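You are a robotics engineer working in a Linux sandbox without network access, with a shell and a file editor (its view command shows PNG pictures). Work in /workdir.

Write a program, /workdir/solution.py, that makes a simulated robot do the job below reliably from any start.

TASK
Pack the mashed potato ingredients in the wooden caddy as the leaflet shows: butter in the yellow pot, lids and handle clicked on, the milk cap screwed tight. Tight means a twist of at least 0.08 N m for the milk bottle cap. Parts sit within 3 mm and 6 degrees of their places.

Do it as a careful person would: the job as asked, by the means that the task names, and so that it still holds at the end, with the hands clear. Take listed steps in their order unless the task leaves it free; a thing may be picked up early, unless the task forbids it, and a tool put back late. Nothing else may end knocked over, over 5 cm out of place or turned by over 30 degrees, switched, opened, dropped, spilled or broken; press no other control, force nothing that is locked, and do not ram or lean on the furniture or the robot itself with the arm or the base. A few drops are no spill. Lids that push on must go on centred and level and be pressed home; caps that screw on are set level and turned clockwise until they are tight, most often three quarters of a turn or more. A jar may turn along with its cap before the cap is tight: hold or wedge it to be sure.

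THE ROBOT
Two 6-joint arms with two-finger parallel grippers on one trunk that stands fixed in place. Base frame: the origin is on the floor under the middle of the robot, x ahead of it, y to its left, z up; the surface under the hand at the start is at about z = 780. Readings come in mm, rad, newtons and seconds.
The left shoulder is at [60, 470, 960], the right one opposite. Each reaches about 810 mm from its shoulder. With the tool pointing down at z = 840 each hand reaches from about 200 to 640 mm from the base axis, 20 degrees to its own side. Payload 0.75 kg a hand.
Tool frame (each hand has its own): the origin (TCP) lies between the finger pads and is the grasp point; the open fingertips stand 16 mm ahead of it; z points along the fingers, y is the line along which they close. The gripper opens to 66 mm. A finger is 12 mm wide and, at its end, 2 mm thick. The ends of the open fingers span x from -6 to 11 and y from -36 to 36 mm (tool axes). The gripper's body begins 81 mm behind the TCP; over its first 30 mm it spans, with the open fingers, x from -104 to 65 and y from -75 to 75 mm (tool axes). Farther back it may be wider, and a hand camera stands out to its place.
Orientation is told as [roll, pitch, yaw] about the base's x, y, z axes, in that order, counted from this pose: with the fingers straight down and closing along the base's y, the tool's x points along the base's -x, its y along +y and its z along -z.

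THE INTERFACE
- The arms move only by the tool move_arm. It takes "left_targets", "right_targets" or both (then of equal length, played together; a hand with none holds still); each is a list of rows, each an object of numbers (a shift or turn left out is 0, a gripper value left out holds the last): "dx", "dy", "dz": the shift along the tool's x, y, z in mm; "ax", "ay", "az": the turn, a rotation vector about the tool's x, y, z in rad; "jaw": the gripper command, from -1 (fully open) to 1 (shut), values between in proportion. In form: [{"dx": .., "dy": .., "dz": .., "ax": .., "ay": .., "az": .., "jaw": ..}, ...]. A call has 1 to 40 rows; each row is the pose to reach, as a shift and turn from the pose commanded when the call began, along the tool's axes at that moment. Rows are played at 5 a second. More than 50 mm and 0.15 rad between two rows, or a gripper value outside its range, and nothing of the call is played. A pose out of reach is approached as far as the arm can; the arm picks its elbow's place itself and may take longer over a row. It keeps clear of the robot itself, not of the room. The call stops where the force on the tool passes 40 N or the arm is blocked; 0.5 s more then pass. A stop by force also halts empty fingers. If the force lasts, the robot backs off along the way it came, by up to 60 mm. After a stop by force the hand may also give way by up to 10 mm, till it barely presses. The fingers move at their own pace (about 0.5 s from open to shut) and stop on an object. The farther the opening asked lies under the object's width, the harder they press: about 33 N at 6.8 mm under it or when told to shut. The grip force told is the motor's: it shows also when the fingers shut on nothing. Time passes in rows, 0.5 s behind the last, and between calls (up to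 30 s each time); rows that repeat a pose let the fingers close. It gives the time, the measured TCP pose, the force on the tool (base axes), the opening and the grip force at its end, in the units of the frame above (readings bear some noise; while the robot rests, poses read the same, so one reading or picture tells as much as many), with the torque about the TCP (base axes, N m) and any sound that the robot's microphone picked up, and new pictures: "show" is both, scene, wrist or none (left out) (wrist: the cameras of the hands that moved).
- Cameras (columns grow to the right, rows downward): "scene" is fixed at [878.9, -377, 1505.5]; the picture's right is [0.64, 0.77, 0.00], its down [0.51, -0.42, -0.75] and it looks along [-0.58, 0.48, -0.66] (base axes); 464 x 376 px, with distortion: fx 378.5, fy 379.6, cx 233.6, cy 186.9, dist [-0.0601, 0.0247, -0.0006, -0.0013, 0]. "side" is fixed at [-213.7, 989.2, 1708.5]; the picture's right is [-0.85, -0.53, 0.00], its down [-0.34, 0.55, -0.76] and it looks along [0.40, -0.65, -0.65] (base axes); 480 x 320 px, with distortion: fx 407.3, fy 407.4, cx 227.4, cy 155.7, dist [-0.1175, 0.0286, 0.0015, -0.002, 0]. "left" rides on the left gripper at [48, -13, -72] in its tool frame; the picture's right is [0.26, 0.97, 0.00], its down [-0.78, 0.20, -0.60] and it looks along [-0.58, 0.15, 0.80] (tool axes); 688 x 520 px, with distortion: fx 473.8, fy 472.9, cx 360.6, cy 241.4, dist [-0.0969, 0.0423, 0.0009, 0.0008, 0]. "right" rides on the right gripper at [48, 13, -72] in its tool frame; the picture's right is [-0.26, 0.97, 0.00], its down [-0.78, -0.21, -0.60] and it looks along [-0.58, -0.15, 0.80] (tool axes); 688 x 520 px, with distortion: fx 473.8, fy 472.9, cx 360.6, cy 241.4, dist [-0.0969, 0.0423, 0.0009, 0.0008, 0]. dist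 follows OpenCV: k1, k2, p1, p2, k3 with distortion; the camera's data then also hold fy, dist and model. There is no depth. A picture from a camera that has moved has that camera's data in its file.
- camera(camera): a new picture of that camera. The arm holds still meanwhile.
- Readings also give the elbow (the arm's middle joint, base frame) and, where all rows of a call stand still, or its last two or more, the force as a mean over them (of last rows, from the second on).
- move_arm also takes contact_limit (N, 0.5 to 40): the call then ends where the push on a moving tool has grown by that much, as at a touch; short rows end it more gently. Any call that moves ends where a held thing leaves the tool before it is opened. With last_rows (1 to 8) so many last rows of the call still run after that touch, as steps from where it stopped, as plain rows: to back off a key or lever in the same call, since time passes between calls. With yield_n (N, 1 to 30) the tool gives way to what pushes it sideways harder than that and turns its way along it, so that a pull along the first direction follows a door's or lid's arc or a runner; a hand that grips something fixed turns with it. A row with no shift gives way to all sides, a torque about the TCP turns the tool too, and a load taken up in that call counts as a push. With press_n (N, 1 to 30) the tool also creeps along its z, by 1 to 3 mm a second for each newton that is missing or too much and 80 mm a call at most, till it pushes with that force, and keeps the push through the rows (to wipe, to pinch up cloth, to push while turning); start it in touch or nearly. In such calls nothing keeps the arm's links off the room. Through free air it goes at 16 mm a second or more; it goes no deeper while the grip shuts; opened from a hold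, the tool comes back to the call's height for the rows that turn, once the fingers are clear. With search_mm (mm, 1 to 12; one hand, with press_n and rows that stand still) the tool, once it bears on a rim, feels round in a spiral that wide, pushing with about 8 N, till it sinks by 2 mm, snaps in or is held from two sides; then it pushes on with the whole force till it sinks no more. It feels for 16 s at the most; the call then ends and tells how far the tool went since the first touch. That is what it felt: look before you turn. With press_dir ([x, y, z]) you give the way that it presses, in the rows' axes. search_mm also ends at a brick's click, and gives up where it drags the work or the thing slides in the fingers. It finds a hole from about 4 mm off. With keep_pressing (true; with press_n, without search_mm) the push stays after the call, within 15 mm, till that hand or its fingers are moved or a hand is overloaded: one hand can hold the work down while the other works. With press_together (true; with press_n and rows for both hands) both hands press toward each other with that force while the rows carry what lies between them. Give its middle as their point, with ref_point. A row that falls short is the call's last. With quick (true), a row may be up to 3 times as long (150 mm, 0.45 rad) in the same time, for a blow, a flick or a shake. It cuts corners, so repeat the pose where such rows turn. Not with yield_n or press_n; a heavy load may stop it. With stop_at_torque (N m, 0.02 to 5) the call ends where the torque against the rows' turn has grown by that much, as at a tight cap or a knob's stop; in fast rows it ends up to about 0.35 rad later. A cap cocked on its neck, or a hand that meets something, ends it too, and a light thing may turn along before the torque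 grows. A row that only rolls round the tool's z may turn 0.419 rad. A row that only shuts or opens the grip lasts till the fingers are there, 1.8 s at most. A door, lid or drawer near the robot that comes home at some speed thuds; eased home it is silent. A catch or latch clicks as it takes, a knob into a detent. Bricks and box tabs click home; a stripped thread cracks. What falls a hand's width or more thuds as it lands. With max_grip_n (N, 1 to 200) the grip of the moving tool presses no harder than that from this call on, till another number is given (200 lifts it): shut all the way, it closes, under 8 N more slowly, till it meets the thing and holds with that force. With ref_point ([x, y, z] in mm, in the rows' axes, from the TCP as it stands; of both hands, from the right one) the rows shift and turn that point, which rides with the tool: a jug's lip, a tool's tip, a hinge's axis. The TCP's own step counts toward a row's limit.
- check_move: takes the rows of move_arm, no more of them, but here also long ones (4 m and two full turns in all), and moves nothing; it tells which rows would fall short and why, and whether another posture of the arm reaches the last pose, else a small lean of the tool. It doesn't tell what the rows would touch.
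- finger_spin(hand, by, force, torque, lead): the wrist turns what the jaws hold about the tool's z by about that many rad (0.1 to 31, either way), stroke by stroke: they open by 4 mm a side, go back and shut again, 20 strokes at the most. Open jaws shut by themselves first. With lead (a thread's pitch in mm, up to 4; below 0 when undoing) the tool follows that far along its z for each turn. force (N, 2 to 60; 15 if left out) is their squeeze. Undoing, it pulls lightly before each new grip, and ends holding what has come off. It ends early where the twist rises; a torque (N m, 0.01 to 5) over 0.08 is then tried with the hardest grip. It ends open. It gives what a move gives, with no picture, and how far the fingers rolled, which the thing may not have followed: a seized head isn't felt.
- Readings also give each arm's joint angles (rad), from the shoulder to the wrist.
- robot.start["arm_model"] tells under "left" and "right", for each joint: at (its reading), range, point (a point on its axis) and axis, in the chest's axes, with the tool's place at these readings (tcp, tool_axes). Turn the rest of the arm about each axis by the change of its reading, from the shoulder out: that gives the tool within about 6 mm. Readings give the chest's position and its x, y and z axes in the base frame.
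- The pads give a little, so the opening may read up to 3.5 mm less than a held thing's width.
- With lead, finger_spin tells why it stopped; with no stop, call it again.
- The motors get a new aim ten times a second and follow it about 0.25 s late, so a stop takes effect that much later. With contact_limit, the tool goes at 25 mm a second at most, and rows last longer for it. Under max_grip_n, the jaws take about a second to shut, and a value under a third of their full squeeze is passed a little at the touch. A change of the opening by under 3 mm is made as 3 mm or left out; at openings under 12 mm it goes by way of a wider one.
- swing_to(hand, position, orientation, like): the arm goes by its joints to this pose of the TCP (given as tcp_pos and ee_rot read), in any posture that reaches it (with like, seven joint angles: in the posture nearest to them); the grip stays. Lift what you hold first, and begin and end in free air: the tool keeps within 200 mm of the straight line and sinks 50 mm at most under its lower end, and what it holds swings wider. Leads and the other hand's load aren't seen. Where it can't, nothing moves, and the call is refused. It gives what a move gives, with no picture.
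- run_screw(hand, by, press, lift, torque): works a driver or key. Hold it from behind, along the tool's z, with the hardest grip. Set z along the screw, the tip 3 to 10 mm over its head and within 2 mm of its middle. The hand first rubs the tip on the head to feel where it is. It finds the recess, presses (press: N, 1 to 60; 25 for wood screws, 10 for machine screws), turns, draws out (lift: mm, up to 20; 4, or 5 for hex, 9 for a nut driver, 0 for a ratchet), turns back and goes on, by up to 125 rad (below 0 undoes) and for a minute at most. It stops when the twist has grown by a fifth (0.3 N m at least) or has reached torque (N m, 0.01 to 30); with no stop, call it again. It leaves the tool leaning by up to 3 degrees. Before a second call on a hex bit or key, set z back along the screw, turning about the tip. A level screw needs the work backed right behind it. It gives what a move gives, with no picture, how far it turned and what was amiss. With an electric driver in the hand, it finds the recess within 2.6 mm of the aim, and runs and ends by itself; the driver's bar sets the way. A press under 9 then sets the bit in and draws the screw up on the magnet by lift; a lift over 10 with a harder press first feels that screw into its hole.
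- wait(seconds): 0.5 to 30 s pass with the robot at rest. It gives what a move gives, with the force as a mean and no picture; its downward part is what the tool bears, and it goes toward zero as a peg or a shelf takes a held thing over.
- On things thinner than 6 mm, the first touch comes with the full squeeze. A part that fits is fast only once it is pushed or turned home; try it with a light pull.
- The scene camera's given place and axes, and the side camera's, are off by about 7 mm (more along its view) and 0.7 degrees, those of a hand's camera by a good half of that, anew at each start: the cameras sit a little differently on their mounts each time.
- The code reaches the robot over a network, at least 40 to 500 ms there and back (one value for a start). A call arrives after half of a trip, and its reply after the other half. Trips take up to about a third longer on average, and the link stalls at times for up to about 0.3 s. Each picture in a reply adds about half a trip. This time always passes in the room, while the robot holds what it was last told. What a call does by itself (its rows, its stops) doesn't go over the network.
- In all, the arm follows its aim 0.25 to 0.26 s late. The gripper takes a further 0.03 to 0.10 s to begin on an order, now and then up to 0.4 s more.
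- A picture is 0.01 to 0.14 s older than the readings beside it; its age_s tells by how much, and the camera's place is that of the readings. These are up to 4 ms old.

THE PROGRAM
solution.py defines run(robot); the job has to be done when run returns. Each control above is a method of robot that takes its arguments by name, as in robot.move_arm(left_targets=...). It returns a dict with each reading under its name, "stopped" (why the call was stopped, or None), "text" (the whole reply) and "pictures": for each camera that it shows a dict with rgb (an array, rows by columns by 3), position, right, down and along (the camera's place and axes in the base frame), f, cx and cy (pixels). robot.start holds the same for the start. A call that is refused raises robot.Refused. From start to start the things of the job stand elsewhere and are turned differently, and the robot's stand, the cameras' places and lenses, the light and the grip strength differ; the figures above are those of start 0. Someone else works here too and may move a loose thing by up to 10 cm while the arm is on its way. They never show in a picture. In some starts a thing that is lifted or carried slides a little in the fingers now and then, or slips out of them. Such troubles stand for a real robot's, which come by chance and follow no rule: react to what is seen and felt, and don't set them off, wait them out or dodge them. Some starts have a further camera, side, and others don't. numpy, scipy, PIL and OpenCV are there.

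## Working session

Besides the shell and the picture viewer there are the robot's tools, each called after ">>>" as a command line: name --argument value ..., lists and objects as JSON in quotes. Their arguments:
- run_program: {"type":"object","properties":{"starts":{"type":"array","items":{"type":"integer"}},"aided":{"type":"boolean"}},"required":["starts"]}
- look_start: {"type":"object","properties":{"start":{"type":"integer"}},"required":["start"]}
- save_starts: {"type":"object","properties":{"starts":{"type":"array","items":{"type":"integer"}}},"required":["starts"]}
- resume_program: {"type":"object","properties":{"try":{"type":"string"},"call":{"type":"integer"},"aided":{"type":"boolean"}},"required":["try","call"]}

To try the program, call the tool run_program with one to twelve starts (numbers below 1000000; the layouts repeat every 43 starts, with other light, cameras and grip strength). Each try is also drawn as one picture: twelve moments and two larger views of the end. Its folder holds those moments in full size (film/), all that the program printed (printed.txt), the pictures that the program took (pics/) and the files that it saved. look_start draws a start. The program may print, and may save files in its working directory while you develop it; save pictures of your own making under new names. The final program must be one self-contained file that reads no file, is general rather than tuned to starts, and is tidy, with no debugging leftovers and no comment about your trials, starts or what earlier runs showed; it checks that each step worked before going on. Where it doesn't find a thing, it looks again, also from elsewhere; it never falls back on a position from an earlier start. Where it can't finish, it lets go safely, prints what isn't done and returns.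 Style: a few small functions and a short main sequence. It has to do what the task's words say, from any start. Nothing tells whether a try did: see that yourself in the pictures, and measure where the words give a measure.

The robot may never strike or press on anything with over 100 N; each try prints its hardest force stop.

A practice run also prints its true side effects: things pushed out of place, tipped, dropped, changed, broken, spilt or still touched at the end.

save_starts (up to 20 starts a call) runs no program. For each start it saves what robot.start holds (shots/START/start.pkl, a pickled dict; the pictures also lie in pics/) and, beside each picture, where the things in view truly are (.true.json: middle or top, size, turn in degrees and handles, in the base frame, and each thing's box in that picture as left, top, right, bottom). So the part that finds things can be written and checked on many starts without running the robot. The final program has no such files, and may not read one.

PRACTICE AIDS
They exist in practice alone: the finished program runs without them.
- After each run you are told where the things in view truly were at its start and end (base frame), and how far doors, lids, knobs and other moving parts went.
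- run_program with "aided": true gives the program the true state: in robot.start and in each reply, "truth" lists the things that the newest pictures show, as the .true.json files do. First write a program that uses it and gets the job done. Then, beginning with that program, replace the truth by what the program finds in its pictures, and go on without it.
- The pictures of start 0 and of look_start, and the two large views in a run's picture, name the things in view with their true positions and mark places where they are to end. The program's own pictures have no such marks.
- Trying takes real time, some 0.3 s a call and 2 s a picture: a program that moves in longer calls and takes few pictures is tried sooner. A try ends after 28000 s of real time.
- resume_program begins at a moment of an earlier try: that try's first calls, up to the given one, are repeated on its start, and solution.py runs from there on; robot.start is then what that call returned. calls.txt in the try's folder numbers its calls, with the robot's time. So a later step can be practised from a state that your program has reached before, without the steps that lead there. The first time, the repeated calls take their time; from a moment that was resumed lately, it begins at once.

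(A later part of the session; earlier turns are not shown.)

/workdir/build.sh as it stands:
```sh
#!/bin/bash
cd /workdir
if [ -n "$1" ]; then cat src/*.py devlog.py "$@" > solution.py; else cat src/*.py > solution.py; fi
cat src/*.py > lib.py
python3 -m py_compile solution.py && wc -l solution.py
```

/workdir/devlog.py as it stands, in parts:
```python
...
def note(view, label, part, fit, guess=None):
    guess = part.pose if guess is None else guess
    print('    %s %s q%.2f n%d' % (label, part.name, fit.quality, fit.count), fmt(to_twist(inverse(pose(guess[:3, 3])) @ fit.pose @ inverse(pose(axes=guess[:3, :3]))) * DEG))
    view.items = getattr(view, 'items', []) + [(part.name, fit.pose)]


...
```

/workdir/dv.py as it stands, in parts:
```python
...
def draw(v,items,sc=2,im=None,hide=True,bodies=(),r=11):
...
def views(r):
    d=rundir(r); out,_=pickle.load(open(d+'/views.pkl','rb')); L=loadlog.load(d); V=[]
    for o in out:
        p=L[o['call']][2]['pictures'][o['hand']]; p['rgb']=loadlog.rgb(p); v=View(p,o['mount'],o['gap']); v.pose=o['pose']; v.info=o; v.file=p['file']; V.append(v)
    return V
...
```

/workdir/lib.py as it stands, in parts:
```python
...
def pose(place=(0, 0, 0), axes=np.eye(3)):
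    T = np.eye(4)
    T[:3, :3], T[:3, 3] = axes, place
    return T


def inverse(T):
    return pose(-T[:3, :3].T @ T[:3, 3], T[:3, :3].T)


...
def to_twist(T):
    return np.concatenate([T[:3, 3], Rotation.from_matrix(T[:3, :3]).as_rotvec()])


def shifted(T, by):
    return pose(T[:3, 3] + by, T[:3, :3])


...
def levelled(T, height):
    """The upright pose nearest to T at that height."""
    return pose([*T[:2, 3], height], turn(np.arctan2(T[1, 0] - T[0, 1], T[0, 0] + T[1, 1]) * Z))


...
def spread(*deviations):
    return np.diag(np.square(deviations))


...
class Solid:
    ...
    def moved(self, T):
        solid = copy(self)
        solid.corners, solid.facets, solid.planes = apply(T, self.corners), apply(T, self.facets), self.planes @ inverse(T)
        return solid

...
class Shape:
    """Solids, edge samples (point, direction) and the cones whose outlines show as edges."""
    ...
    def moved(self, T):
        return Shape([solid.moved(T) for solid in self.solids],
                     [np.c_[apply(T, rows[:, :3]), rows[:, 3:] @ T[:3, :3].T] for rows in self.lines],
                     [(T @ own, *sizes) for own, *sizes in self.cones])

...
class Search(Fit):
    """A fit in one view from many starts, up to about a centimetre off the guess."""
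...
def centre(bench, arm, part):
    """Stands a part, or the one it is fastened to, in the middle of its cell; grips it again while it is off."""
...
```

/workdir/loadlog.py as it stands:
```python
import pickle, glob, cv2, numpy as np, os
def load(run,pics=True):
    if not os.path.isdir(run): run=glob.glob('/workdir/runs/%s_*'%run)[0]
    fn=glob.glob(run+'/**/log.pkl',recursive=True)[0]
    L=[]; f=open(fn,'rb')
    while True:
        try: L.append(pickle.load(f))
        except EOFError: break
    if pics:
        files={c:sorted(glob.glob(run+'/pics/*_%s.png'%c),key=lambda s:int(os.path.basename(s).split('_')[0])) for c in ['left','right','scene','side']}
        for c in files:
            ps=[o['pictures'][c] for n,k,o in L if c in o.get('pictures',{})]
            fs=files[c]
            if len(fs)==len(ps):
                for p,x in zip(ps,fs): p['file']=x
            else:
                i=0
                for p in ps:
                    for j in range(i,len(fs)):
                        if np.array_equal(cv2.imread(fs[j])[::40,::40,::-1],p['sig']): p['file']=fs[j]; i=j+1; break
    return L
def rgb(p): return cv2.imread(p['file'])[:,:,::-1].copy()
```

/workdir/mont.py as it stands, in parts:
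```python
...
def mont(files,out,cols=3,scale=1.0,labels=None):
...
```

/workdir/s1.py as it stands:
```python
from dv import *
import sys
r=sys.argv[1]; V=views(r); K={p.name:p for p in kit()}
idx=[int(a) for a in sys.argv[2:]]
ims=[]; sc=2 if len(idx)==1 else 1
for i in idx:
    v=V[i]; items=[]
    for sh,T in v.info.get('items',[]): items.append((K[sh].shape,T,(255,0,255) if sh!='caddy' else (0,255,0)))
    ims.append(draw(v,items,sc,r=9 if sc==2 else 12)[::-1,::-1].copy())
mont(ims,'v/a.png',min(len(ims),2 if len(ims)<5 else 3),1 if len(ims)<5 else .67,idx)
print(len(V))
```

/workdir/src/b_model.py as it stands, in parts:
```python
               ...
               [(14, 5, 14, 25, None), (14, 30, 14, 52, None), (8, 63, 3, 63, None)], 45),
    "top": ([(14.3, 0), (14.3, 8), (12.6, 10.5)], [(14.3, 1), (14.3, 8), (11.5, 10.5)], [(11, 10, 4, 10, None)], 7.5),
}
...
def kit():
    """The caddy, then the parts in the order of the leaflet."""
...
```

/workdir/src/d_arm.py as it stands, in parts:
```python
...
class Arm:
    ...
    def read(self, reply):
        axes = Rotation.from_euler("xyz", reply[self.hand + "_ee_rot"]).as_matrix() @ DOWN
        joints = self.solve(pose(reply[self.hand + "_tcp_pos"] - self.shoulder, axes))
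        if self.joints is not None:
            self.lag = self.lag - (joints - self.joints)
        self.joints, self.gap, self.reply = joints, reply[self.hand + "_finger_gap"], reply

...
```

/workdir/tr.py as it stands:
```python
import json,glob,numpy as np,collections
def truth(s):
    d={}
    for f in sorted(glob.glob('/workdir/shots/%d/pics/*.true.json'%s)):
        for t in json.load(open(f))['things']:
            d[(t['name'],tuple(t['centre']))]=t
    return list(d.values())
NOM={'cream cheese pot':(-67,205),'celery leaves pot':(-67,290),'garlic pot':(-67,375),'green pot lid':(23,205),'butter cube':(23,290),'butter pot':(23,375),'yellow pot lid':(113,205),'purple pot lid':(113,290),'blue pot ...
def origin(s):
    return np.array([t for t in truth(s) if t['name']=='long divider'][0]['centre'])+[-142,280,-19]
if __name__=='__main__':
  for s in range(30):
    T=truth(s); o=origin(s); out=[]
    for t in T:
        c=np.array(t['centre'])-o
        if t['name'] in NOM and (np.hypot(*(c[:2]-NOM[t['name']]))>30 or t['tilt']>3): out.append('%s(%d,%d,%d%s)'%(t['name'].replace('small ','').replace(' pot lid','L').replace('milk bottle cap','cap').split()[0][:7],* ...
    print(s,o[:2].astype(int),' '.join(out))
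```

```bash
cd /workdir; cat runs/034*/printed.txt | cut -c1-150 | head -70
```

```text
    at 15 [0.1 -0.2 15.1 -0.0 0.1 0.0] F [-2.9 -2.2 -2.0] gap 33.8 
    at 3 [0.4 -0.1 2.9 0.1 -0.3 0.0] F [-0.7 -0.8 -1.5] gap 33.8 
    at 1 [1.1 -1.3 1.4 -0.1 0.0 -0.0] F [0.9 0.3 -1.4] gap 33.8 
    stroke 26 turns 0.41 twist 0.03 33.6 
    stroke 26 turns 0.83 twist 0.03 33.6 
    stroke 26 turns 1.24 twist 0.08 33.8 
    stroke 26 turns 1.66 twist 0.16 33.4 
    stroke 26 turns 2.07 twist 0.23 33.6 
    at 2 [-0.3 -0.4 0.4 -0.1 0.2 0.0] F [-1.5 -1.2 -1.2] gap 33.6 
    track caddy q0.73 n132 [0.2 0.6 0.4 -0.0 0.1 0.1]
    spot milk cap q0.96 n55 [-0.7 -0.9 -1.4 0.0 0.0 -0.0]
    off [-2.7 -1.7 -1.0]
    TRUE milk cap [35.3 -76.4 86.0 101.0] tilt 0
    grip [0.0 -0.6 -0.1 0.1 0.0 0.1] F [-1.5 -2.2 -0.2] gap 33.6 
    at 2 [-0.3 0.4 2.5 -0.1 0.2 0.0] F [-0.7 1.0 -1.8] gap 33.6 
    track caddy q0.69 n129 [0.2 0.4 0.7 -0.0 0.0 -0.2]
    spot milk cap q0.95 n55 [0.5 0.7 -3.5 0.0 0.1 -0.0]
    off [-0.1 1.1 -1.3]
    TRUE milk cap [37.3 -73.4 86.0 101.0] tilt 0
salt cost 0.02 tilt 0
    spot salt q0.79 n104 [0.4 0.4 -0.1 -0.1 -0.1 -0.0]
    grip [-0.9 -0.1 -0.9 -0.1 -0.3 -0.4] F [2.1 -0.5 1.3] gap 26.4 
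    held salt q0.88 n87 [-1.4 0.5 -0.8 -0.3 0.1 -0.0]
    track caddy q0.59 n535 [-0.8 -1.7 -2.2 -0.5 0.0 0.1]
    at 14 [0.8 1.0 14.4 0.2 -0.1 0.0] F [0.1 -0.7 -0.5] gap 26.4 
    held salt q0.87 n87 [-0.0 -0.1 0.2 0.0 -0.1 -0.0]
    track caddy q0.64 n421 [-0.1 0.2 -0.4 0.3 -0.2 0.1]
    rubbed [0.5 0.4 5.8 0.1 0.1 0.0] F [-2.8 -3.1 -1.5] gap 26.4 
    at -2 [0.4 1.0 -0.0 0.1 0.0 -0.0] F [-0.6 -0.4 7.9] gap 26.4 
True
    track caddy q0.55 n876 [0.2 0.3 -0.4 0.1 -0.0 -0.2]
    spot salt q0.83 n100 [-1.4 -1.0 0.7 -0.2 0.2 -0.0]
    TRUE salt [-36.0 -56.6 6.0 69.0] tilt 0
pepper cost 0.01 tilt 0
    spot pepper q0.77 n104 [0.7 0.2 -1.3 -0.1 0.1 0.0]
    grip [-0.5 -0.5 -0.8 0.0 0.1 0.1] F [0.7 0.5 -0.3] gap 26.6 
    held pepper q0.86 n87 [-1.1 0.0 0.8 -0.4 -0.3 -0.0]
    track caddy q0.60 n622 [0.1 0.5 -0.5 0.0 -0.0 0.2]
    at 14 [0.7 -0.9 10.8 -0.1 -0.1 -0.0] F [2.7 2.8 -0.6] gap 26.6 
    held pepper q0.87 n83 [-0.2 0.0 0.1 0.1 0.1 -0.0]
    track caddy q0.59 n510 [0.3 0.6 0.2 0.2 0.1 0.0]
    rubbed [0.2 -0.6 4.2 -0.3 0.2 -0.0] F [0.2 0.0 0.7] gap 26.6 
    at -2 [0.6 0.5 0.5 0.3 -0.1 -0.0] F [-1.5 -3.4 2.8] gap 26.6 
True
    track caddy q0.55 n1160 [0.4 1.5 -1.9 -0.2 -0.0 -0.2]
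    spot pepper q0.86 n93 [-1.3 -0.9 0.2 -0.2 0.3 -0.0]
    TRUE pepper [-35.4 -91.6 6.0 69.0] tilt 0
salt top cost 0.07 tilt 0
    spot salt top q0.70 n77 [0.5 -0.6 3.2 -0.0 -0.0 0.0]
    grip [-0.6 -0.7 0.9 0.1 0.0 -0.2] F [3.2 0.2 0.8] gap 27.1 
    held salt top q0.75 n67 [-0.9 0.7 -0.8 1.9 -0.0 0.0]
    track caddy q0.47 n703 [0.2 0.1 -2.2 0.1 0.4 -0.2]
    track caddy q0.47 n703 [0.2 0.1 -2.2 0.1 0.4 -0.2]
    spot salt q0.85 n67 [-0.2 -0.8 0.7 0.1 0.1 -2.2]
    at 11 [0.0 0.8 11.6 0.2 -0.0 0.0] F [-0.5 -0.6 -1.2] gap 27.1 
    at -1 [1.3 1.2 3.5 0.2 -0.2 0.0] F [0.0 -0.5 7.5] gap 27.1 
    press 8 [0.2 0.6 2.6 0.1 -0.1 0.0] F [-1.3 -3.5 1.7] gap 27.1 
True
    track caddy q0.48 n1234 [0.7 1.0 -3.0 -0.0 0.1 -0.3]
    track caddy q0.48 n1234 [0.7 1.0 -3.0 -0.0 0.1 -0.3]
    spot salt top q0.85 n74 [-1.0 -1.5 1.6 0.0 -0.0 0.0]
    spot salt q0.91 n63 [-0.2 -0.1 0.7 0.1 0.0 -0.9]
[-0.2 -0.6 60.2]
pepper top cost 0.12 tilt 5
    spot pepper top q0.64 n75 [-0.1 -0.2 1.8 -0.0 -0.0 0.0]
    grip [0.3 0.7 -0.6 0.1 -0.1 0.4] F [-0.4 0.2 0.3] gap 26.8 
    held pepper top q0.71 n64 [-0.9 0.5 -0.5 1.3 -0.3 0.0]
    track caddy q0.42 n870 [-0.4 -1.0 -0.1 -0.0 0.5 -0.1]
    track caddy q0.42 n870 [-0.4 -1.0 -0.1 -0.0 0.5 -0.1]
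    spot pepper q0.86 n61 [0.0 0.1 0.3 -0.1 0.1 -0.0]
```

```bash
cd /workdir
ls runs/034*/ | grep ck; python3 - <<'E'
import loadlog,glob
L=loadlog.load(glob.glob('/workdir/runs/034*')[0])
for n,k,d in L:
    for t in d.get('truth',[]):
        if 'top' in t['name'] or 'handle' in t['name']: last=t; print(t['name'],t['centre'],t['size'],t['foot_top_z'])
E
python3 - <<'E'
import re
s=open('/workdir/s1.py').read()
s=s.replace("items.append((K[sh].shape,T,","items.append((K[sh].shape,T,")
E
python3 s1.py 034 -2 -3 -5 -1
```

```text
ck_above_handle_562.pkl
ck_above_pepper_top_534.pkl
ck_above_salt_top_511.pkl
ck_cap_458.pkl
ck_shakers_499.pkl
ck_tops_550.pkl
shaker top [323.0, -536.0, 786.0] [29.0, 29.0, 13.0] [780.0, 793.0]
shaker top [323.0, -536.0, 786.0] [29.0, 29.0, 13.0] [780.0, 793.0]
shaker top [323.0, -536.0, 786.0] [29.0, 29.0, 13.0] [780.0, 793.0]
shaker top [323.0, -536.0, 786.0] [29.0, 29.0, 13.0] [780.0, 793.0]
shaker top [323.0, -536.0, 786.0] [29.0, 29.0, 13.0] [780.0, 793.0]
shaker top [323.0, -536.0, 786.0] [29.0, 29.0, 13.0] [780.0, 793.0]
shaker top [323.0, -536.0, 786.0] [29.0, 29.0, 13.0] [780.0, 793.0]
shaker top [323.0, -536.0, 786.0] [29.0, 29.0, 13.0] [780.0, 793.0]
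shaker top [323.0, -536.0, 786.0] [29.0, 29.0, 13.0] [780.0, 793.0]
shaker top [323.0, -536.0, 786.0] [29.0, 29.0, 13.0] [780.0, 793.0]
shaker top [323.0, -536.0, 786.0] [29.0, 29.0, 13.0] [780.0, 793.0]
shaker top [323.0, -536.0, 786.0] [29.0, 29.0, 13.0] [780.0, 793.0]
shaker top [323.0, -536.0, 786.0] [29.0, 29.0, 13.0] [780.0, 793.0]
shaker top [323.0, -536.0, 786.0] [29.0, 29.0, 13.0] [780.0, 793.0]
shaker top [323.0, -536.0, 786.0] [29.0, 29.0, 13.0] [780.0, 793.0]
shaker top [323.0, -536.0, 786.0] [29.0, 29.0, 13.0] [780.0, 793.0]
shaker top [323.0, -536.0, 786.0] [29.0, 29.0, 13.0] [780.0, 793.0]
shaker top [323.0, -536.0, 786.0] [29.0, 29.0, 13.0] [780.0, 793.0]
shaker top [323.0, -536.0, 786.0] [29.0, 29.0, 13.0] [780.0, 793.0]
shaker top [323.0, -536.0, 786.0] [29.0, 29.0, 13.0] [780.0, 793.0]
shaker top [323.0, -536.0, 786.0] [29.0, 29.0, 13.0] [780.0, 793.0]
shaker top [323.0, -536.0, 786.0] [29.0, 29.0, 13.0] [780.0, 793.0]
shaker top [323.0, -536.0, 786.0] [29.0, 29.0, 13.0] [780.0, 793.0]
shaker top [323.0, -536.0, 786.0] [29.0, 29.0, 13.0] [780.0, 793.0]
shaker top [323.0, -536.0, 786.0] [29.0, 29.0, 13.0] [780.0, 793.0]
shaker top [323.0, -536.0, 786.0] [29.0, 29.0, 13.0] [780.0, 793.0]
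shaker top [323.0, -536.0, 786.0] [29.0, 29.0, 13.0] [780.0, 793.0]
shaker top [323.0, -536.0, 786.0] [29.0, 29.0, 13.0] [780.0, 793.0]
shaker top [323.0, -536.0, 786.0] [29.0, 29.0, 13.0] [780.0, 793.0]
shaker top [323.0, -536.0, 786.0] [29.0, 29.0, 13.0] [780.0, 793.0]
shaker top [323.0, -536.0, 786.0] [29.0, 29.0, 13.0] [780.0, 793.0]
shaker top [323.0, -536.0, 786.0] [29.0, 29.0, 13.0] [780.0, 793.0]
shaker top [323.0, -536.0, 786.0] [29.0, 29.0, 13.0] [780.0, 793.0]
shaker top [323.0, -536.0, 786.0] [29.0, 29.0, 13.0] [780.0, 793.0]
shaker top [323.0, -536.0, 786.0] [29.0, 29.0, 13.0] [780.0, 793.0]
shaker top [323.0, -536.0, 786.0] [29.0, 29.0, 13.0] [780.0, 793.0]
shaker top [323.0, -536.0, 786.0] [29.0, 29.0, 13.0] [780.0, 793.0]
shaker top [323.0, -536.0, 786.0] [29.0, 29.0, 13.0] [780.0, 793.0]
shaker top [323.0, -536.0, 786.0] [29.0, 29.0, 13.0] [780.0, 793.0]
shaker top [323.0, -536.0, 786.0] [29.0, 29.0, 13.0] [780.0, 793.0]
shaker top [323.0, -536.0, 786.0] [29.0, 29.0, 13.0] [780.0, 793.0]
shaker top [323.0, -536.0, 786.0] [29.0, 29.0, 13.0] [780.0, 793.0]
shaker top [323.0, -536.0, 786.0] [29.0, 29.0, 13.0] [780.0, 793.0]
shaker top [323.0, -536.0, 786.0] [29.0, 29.0, 13.0] [780.0, 793.0]
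shaker top [323.0, -536.0, 786.0] [29.0, 29.0, 13.0] [780.0, 793.0]
shaker top [323.0, -536.0, 786.0] [29.0, 29.0, 13.0] [780.0, 793.0]
shaker top [323.0, -536.0, 786.0] [29.0, 29.0, 13.0] [780.0, 793.0]
shaker top [323.0, -536.0, 786.0] [29.0, 29.0, 13.0] [780.0, 793.0]
shaker top [323.0, -536.0, 786.0] [29.0, 29.0, 13.0] [780.0, 793.0]
shaker top [323.0, -536.0, 786.0] [29.0, 29.0, 13.0] [780.0, 793.0]
shaker top [323.0, -536.0, 786.0] [29.0, 29.0, 13.0] [780.0, 793.0]
shaker top [323.0, -536.0, 786.0] [29.0, 29.0, 13.0] [780.0, 793.0]
shaker top [323.0, -536.0, 786.0] [29.0, 29.0, 13.0] [780.0, 793.0]
shaker top [323.0, -536.0, 786.0] [29.0, 29.0, 13.0] [780.0, 793.0]
shaker top [323.0, -536.0, 786.0] [29.0, 29.0, 13.0] [780.0, 793.0]
shaker top [323.0, -536.0, 786.0] [29.0, 29.0, 13.0] [780.0, 793.0]
shaker top [323.0, -536.0, 786.0] [29.0, 29.0, 13.0] [780.0, 793.0]
shaker top [323.0, -536.0, 786.0] [29.0, 29.0, 13.0] [780.0, 793.0]
shaker top [323.0, -536.0, 786.0] [29.0, 29.0, 13.0] [780.0, 793.0]
shaker top [323.0, -536.0, 786.0] [29.0, 29.0, 13.0] [780.0, 793.0]
shaker top [323.0, -536.0, 786.0] [29.0, 29.0, 13.0] [780.0, 793.0]
shaker top [323.0, -536.0, 786.0] [29.0, 29.0, 13.0] [780.0, 793.0]
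shaker top [323.0, -536.0, 786.0] [29.0, 29.0, 13.0] [780.0, 793.0]
shaker top [323.0, -536.0, 786.0] [29.0, 29.0, 13.0] [780.0, 793.0]
shaker top [323.0, -536.0, 786.0] [29.0, 29.0, 13.0] [780.0, 793.0]
shaker top [323.0, -536.0, 786.0] [29.0, 29.0, 13.0] [780.0, 793.0]
shaker top [323.0, -536.0, 786.0] [29.0, 29.0, 13.0] [780.0, 793.0]
shaker top [323.0, -536.0, 786.0] [29.0, 29.0, 13.0] [780.0, 793.0]
shaker top [323.0, -536.0, 786.0] [29.0, 29.0, 13.0] [780.0, 793.0]
shaker top [323.0, -536.0, 786.0] [29.0, 29.0, 13.0] [780.0, 793.0]
shaker top [323.0, -536.0, 786.0] [29.0, 29.0, 13.0] [780.0, 793.0]
shaker top [323.0, -536.0, 786.0] [29.0, 29.0, 13.0] [780.0, 793.0]
shaker top [323.0, -536.0, 786.0] [29.0, 29.0, 13.0] [780.0, 793.0]
shaker top [323.0, -536.0, 786.0] [29.0, 29.0, 13.0] [780.0, 793.0]
shaker top [323.0, -536.0, 786.0] [29.0, 29.0, 13.0] [780.0, 793.0]
shaker top [323.0, -536.0, 786.0] [29.0, 29.0, 13.0] [780.0, 793.0]
shaker top [323.0, -536.0, 786.0] [29.0, 29.0, 13.0] [780.0, 793.0]
shaker top [323.0, -536.0, 786.0] [29.0, 29.0, 13.0] [780.0, 793.0]
shaker top [323.0, -536.0, 786.0] [29.0, 29.0, 13.0] [780.0, 793.0]
shaker top [323.0, -536.0, 786.0] [29.0, 29.0, 13.0] [780.0, 793.0]
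shaker top [323.0, -536.0, 786.0] [29.0, 29.0, 13.0] [780.0, 793.0]
shaker top [323.0, -536.0, 786.0] [29.0, 29.0, 13.0] [780.0, 793.0]
shaker top [323.0, -536.0, 786.0] [29.0, 29.0, 13.0] [780.0, 793.0]
shaker top [323.0, -536.0, 786.0] [29.0, 29.0, 13.0] [780.0, 793.0]
shaker top [323.0, -536.0, 786.0] [29.0, 29.0, 13.0] [780.0, 793.0]
shaker top [323.0, -536.0, 786.0] [29.0, 29.0, 13.0] [780.0, 793.0]
shaker top [323.0, -536.0, 786.0] [29.0, 29.0, 13.0] [780.0, 793.0]
shaker top [323.0, -536.0, 786.0] [29.0, 29.0, 13.0] [780.0, 793.0]
shaker top [323.0, -536.0, 786.0] [29.0, 29.0, 13.0] [780.0, 793.0]
shaker top [323.0, -536.0, 786.0] [29.0, 29.0, 13.0] [780.0, 793.0]
shaker top [323.0, -536.0, 786.0] [29.0, 29.0, 13.0] [780.0, 793.0]
shaker top [323.0, -536.0, 786.0] [29.0, 29.0, 13.0] [780.0, 793.0]
shaker top [323.0, -536.0, 786.0] [29.0, 29.0, 13.0] [780.0, 793.0]
shaker top [323.0, -536.0, 786.0] [29.0, 29.0, 13.0] [780.0, 793.0]
shaker top [323.0, -536.0, 786.0] [29.0, 29.0, 13.0] [780.0, 793.0]
shaker top [323.0, -536.0, 786.0] [29.0, 29.0, 13.0] [780.0, 793.0]
shaker top [323.0, -536.0, 786.0] [29.0, 29.0, 13.0] [780.0, 793.0]
shaker top [323.0, -536.0, 786.0] [29.0, 29.0, 13.0] [780.0, 793.0]
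shaker top [323.0, -536.0, 786.0] [29.0, 29.0, 13.0] [780.0, 793.0]
shaker top [323.0, -536.0, 786.0] [29.0, 29.0, 13.0] [780.0, 793.0]
shaker top [323.0, -536.0, 786.0] [29.0, 29.0, 13.0] [780.0, 793.0]
shaker top [323.0, -536.0, 786.0] [29.0, 29.0, 13.0] [780.0, 793.0]
shaker top [323.0, -536.0, 786.0] [29.0, 29.0, 13.0] [780.0, 793.0]
shaker top [323.0, -536.0, 786.0] [29.0, 29.0, 13.0] [780.0, 793.0]
shaker top [323.0, -536.0, 786.0] [29.0, 29.0, 13.0] [780.0, 793.0]
shaker top [323.0, -536.0, 786.0] [29.0, 29.0, 13.0] [780.0, 793.0]
shaker top [323.0, -536.0, 786.0] [29.0, 29.0, 13.0] [780.0, 793.0]
shaker top [323.0, -536.0, 786.0] [29.0, 29.0, 13.0] [780.0, 793.0]
shaker top [323.0, -536.0, 786.0] [29.0, 29.0, 13.0] [780.0, 793.0]
shaker top [323.0, -536.0, 786.0] [29.0, 29.0, 13.0] [780.0, 793.0]
shaker top [323.0, -536.0, 786.0] [29.0, 29.0, 13.0] [780.0, 793.0]
shaker top [323.0, -536.0, 786.0] [29.0, 29.0, 13.0] [780.0, 793.0]
shaker top [323.0, -536.0, 786.0] [29.0, 29.0, 13.0] [780.0, 793.0]
shaker top [323.0, -536.0, 786.0] [29.0, 29.0, 13.0] [780.0, 793.0]
shaker top [323.0, -536.0, 786.0] [29.0, 29.0, 13.0] [780.0, 793.0]
shaker top [323.0, -536.0, 786.0] [29.0, 29.0, 13.0] [780.0, 793.0]
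shaker top [323.0, -536.0, 786.0] [29.0, 29.0, 13.0] [780.0, 793.0]
shaker top [323.0, -536.0, 786.0] [29.0, 29.0, 13.0] [780.0, 793.0]
shaker top [323.0, -536.0, 786.0] [29.0, 29.0, 13.0] [780.0, 793.0]
shaker top [323.0, -536.0, 786.0] [29.0, 29.0, 13.0] [780.0, 793.0]
shaker top [323.0, -536.0, 786.0] [29.0, 29.0, 13.0] [780.0, 793.0]
shaker top [324.0, -534.0, 787.0] [29.0, 29.0, 13.0] [780.0, 793.0]
shaker top [325.0, -534.0, 809.0] [29.0, 29.0, 13.0] [802.0, 816.0]
shaker top [371.0, -153.0, 899.0] [29.0, 29.0, 13.0] [892.0, 906.0]
shaker top [364.0, -131.0, 881.0] [29.0, 29.0, 13.0] [875.0, 888.0]
shaker top [364.0, -131.0, 882.0] [29.0, 29.0, 13.0] [875.0, 888.0]
shaker top [365.0, -134.0, 869.0] [29.0, 29.0, 13.0] [862.0, 876.0]
shaker top [367.0, -134.0, 869.0] [29.0, 29.0, 13.0] [862.0, 876.0]
shaker top [365.0, -134.0, 869.0] [29.0, 29.0, 13.0] [862.0, 876.0]
shaker top [367.0, -132.0, 870.0] [29.0, 29.0, 13.0] [864.0, 877.0]
shaker top [366.0, -134.0, 869.0] [29.0, 29.0, 13.0] [862.0, 876.0]
shaker top [366.0, -133.0, 862.0] [29.0, 29.0, 13.0] [855.0, 869.0]
shaker top [366.0, -132.0, 862.0] [29.0, 29.0, 13.0] [855.0, 868.0]
shaker top [366.0, -133.0, 862.0] [29.0, 29.0, 13.0] [855.0, 868.0]
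shaker top [366.0, -133.0, 861.0] [29.0, 29.0, 13.0] [855.0, 868.0]
shaker top [366.0, -133.0, 862.0] [29.0, 29.0, 13.0] [855.0, 868.0]
shaker top [366.0, -133.0, 860.0] [29.0, 29.0, 13.0] [854.0, 867.0]
shaker top [366.0, -133.0, 862.0] [29.0, 29.0, 13.0] [856.0, 869.0]
shaker top [366.0, -133.0, 861.0] [29.0, 29.0, 13.0] [854.0, 867.0]
shaker top [366.0, -133.0, 861.0] [29.0, 29.0, 13.0] [854.0, 867.0]
shaker top [366.0, -133.0, 861.0] [29.0, 29.0, 13.0] [854.0, 867.0]
shaker top [366.0, -133.0, 861.0] [29.0, 29.0, 13.0] [854.0, 867.0]
shaker top [366.0, -133.0, 861.0] [29.0, 29.0, 13.0] [854.0, 867.0]
shaker top [366.0, -133.0, 861.0] [29.0, 29.0, 13.0] [854.0, 867.0]
shaker top [366.0, -133.0, 861.0] [29.0, 29.0, 13.0] [854.0, 867.0]
shaker top [366.0, -133.0, 861.0] [29.0, 29.0, 13.0] [854.0, 867.0]
shaker top [366.0, -133.0, 861.0] [29.0, 29.0, 13.0] [854.0, 867.0]
shaker top [366.0, -133.0, 861.0] [29.0, 29.0, 13.0] [854.0, 867.0]
shaker top [366.0, -133.0, 861.0] [29.0, 29.0, 13.0] [854.0, 867.0]
shaker top [366.0, -133.0, 861.0] [29.0, 29.0, 13.0] [854.0, 867.0]
shaker top [366.0, -133.0, 861.0] [29.0, 29.0, 13.0] [854.0, 867.0]
shaker top [366.0, -133.0, 861.0] [29.0, 29.0, 13.0] [854.0, 867.0]
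shaker top [366.0, -133.0, 861.0] [29.0, 29.0, 13.0] [854.0, 867.0]
shaker top [366.0, -133.0, 861.0] [29.0, 29.0, 13.0] [854.0, 867.0]
17
```

View /workdir/v/a.png

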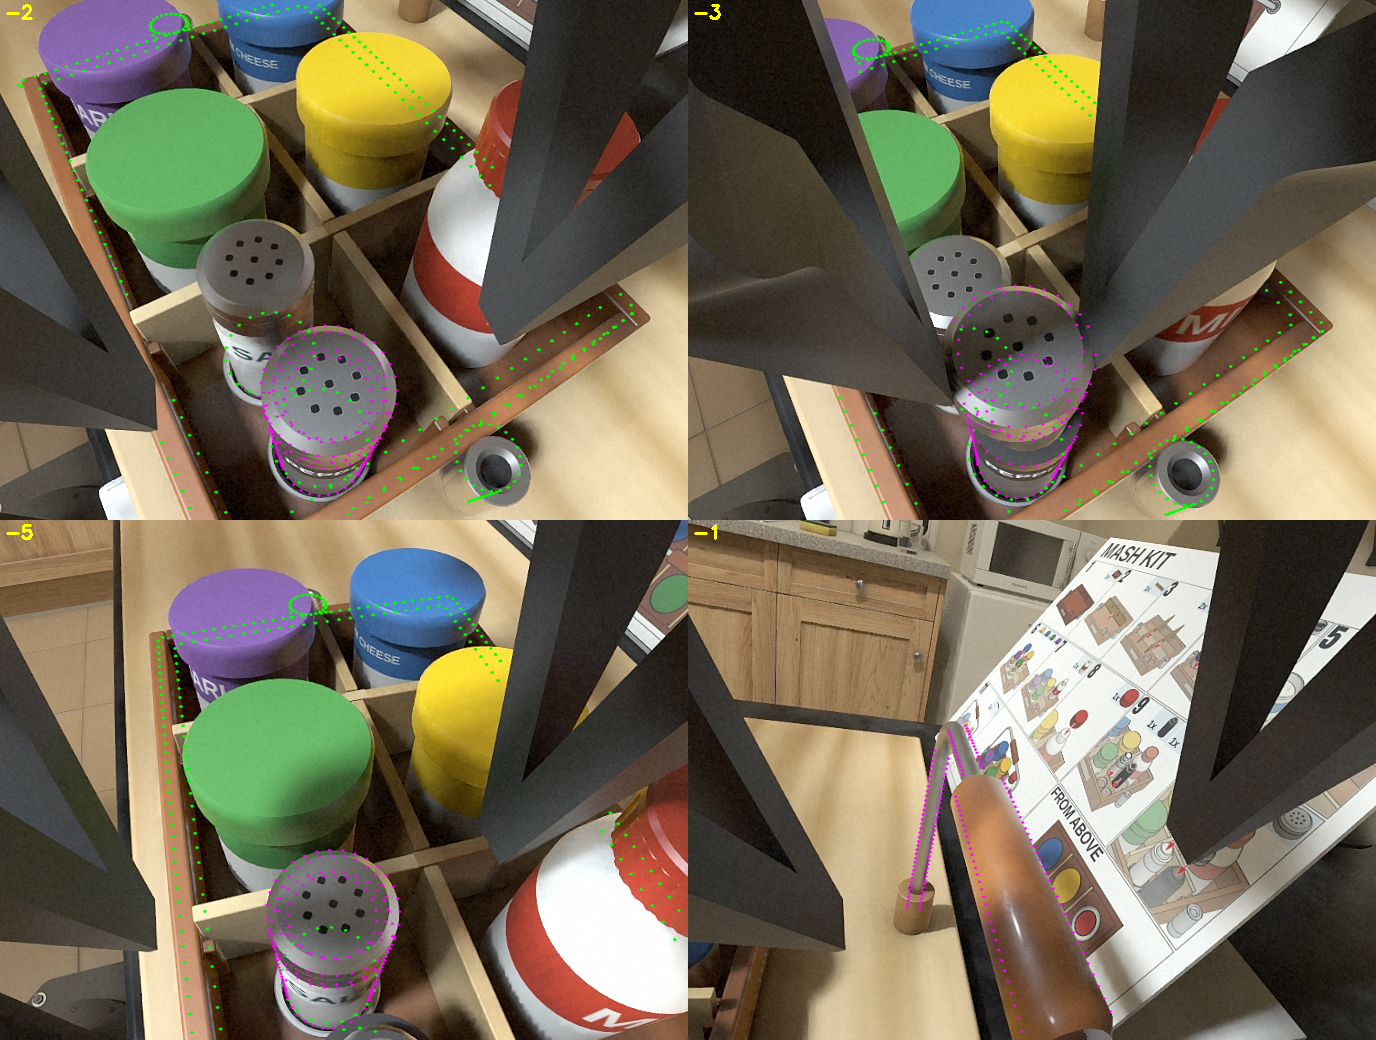

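```bash
cd /workdir; python3 - <<'E'
s=open('src/b_model.py').read()
s=s.replace('''"top": ([(14.3, 0), (14.3, 8), (12.6, 10.5)], [(14.3, 1), (14.3, 8), (11.5, 10.5)], [(11, 10, 4, 10, None)], 7.5),''','''"top": ([(14.3, 0), (14.3, 11), (12.2, 13.2)], [(14.3, 0.5), (14.3, 11), (11.8, 13.2)], [(11, 13, 4, 13, None)], 8),''')
open('src/b_model.py','w').write(s)
E
./build.sh; cat > z1.py <<'E'
from dv import *
V=views('034'); K=kit(); st=pickle.load(open(glob.glob('runs/034*/ck_tops*')[0],'rb'))
cad=levelled(st['extra'][0],0); K[0].pose=cad
for p in K[1:]: p.pose=p.goal
names=[p.name for p in K]
ims=[]
for i,v in enumerate(V):
    its=v.info['items']
    if not any(n=='caddy' for n,T in its): continue
    last=[n for n,T in its if n!='caddy'][0]
    k=names.index(last); bodies=[p.body for p in K[4:k]]+[(K[k].shape,[T for n,T in its if n==last][0])]
    shape=sum((p.shape.moved(inverse(cad)@p.pose) for p in K[:4]),Shape())
    f=Search(shape,cad,spread(3,3,1.5,.005,.005,.02),v,bodies)
    old=[T for n,T in its if n=='caddy'][0]
    print(i,last,'q%.2f n%d'%(f.quality,f.count),to_twist(inverse(cad)@f.pose)*[1,1,1,57,57,57],to_twist(inverse(cad)@old)*[1,1,1,57,57,57])
    ims.append(draw(v,[(shape,f.pose,(0,255,0))],1,bodies=bodies,r=14)[::-1,::-1].copy())
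mont([ims[k] for k in (2,4,-1,-2)],'v/a.png',2,1)
top=K[17]
for i,v in enumerate(V):
    for n,T in v.info['items']:
        if 'top' in n:
            f=Search(top.shape,shifted(T,-2.5*Z),spread(1,1,2,.01,.01,.01),v,[]); print(i,n,'q%.2f'%f.quality,f.pose[:3,3])
E
python3 z1.py
```

```text
1432 solution.py
0 milk cap q0.73 n133 [-0.28 -1.83  1.02 -0.06 -0.1   0.25] [-0.32 -1.84  0.97 -0.06 -0.11  0.27]
1 milk cap q0.68 n134 [-0.64 -1.7   1.05 -0.03 -0.15  0.35] [-0.12 -1.43  1.65 -0.06 -0.1   0.09]
3 salt q0.77 n231 [-1.15 -2.19 -0.86 -0.06 -0.25 -0.02] [-0.92 -3.09 -0.51 -0.52 -0.09  0.18]
4 salt q0.83 n146 [-1.3  -1.94 -1.25  0.31 -0.13  0.18] [-1.02 -2.85 -0.87 -0.24 -0.24  0.27]
5 salt q0.76 n324 [-0.92 -2.08 -0.9  -0.04 -0.27  0.1 ] [-0.79 -2.58 -1.24 -0.16 -0.28  0.04]
7 pepper q0.77 n262 [-1.58 -2.83 -0.33 -0.08 -0.43  0.22] [-0.66 -2.1  -1.78 -0.13 -0.31  0.21]
8 pepper q0.69 n260 [-1.06 -2.99 -0.18 -0.1  -0.18  0.29] [-0.39 -1.46 -1.57  0.08 -0.23  0.23]
9 pepper q0.74 n393 [-1.72 -2.85  0.18 -0.22 -0.3   0.06] [ 0.    0.   -3.44 -0.11 -0.28 -0.  ]
11 salt top q0.77 n196 [-0.88 -1.33 -1.84  0.23 -0.16  0.18] [ 0.17  0.08 -5.63 -0.    0.15 -0.16]
12 salt top q0.77 n322 [-1.29 -1.86 -1.09 -0.1  -0.27  0.13] [ 0.73  0.97 -6.47 -0.16 -0.16 -0.33]
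14 pepper top q0.72 n307 [-1.09 -2.3  -0.32  0.06 -0.52  0.16] [-0.4  -0.96 -3.5  -0.13  0.19 -0.13]
15 pepper top q0.70 n417 [-1.44 -2.22  0.09 -0.12 -0.38  0.14] [-0.98  2.09 -3.19  0.39 -0.05  0.98]
10 salt top q0.78 [  67.67 -457.47  -11.04]
11 salt top q0.94 [-51.86 -48.78  80.64]
12 salt top q0.97 [-51.99 -48.39  61.92]
13 pepper top q0.71 [ -93.74 -485.76  -10.94]
14 pepper top q0.93 [-54.27 -80.77  82.84]
15 pepper top q0.90 [-52.5  -83.17  62.34]
```

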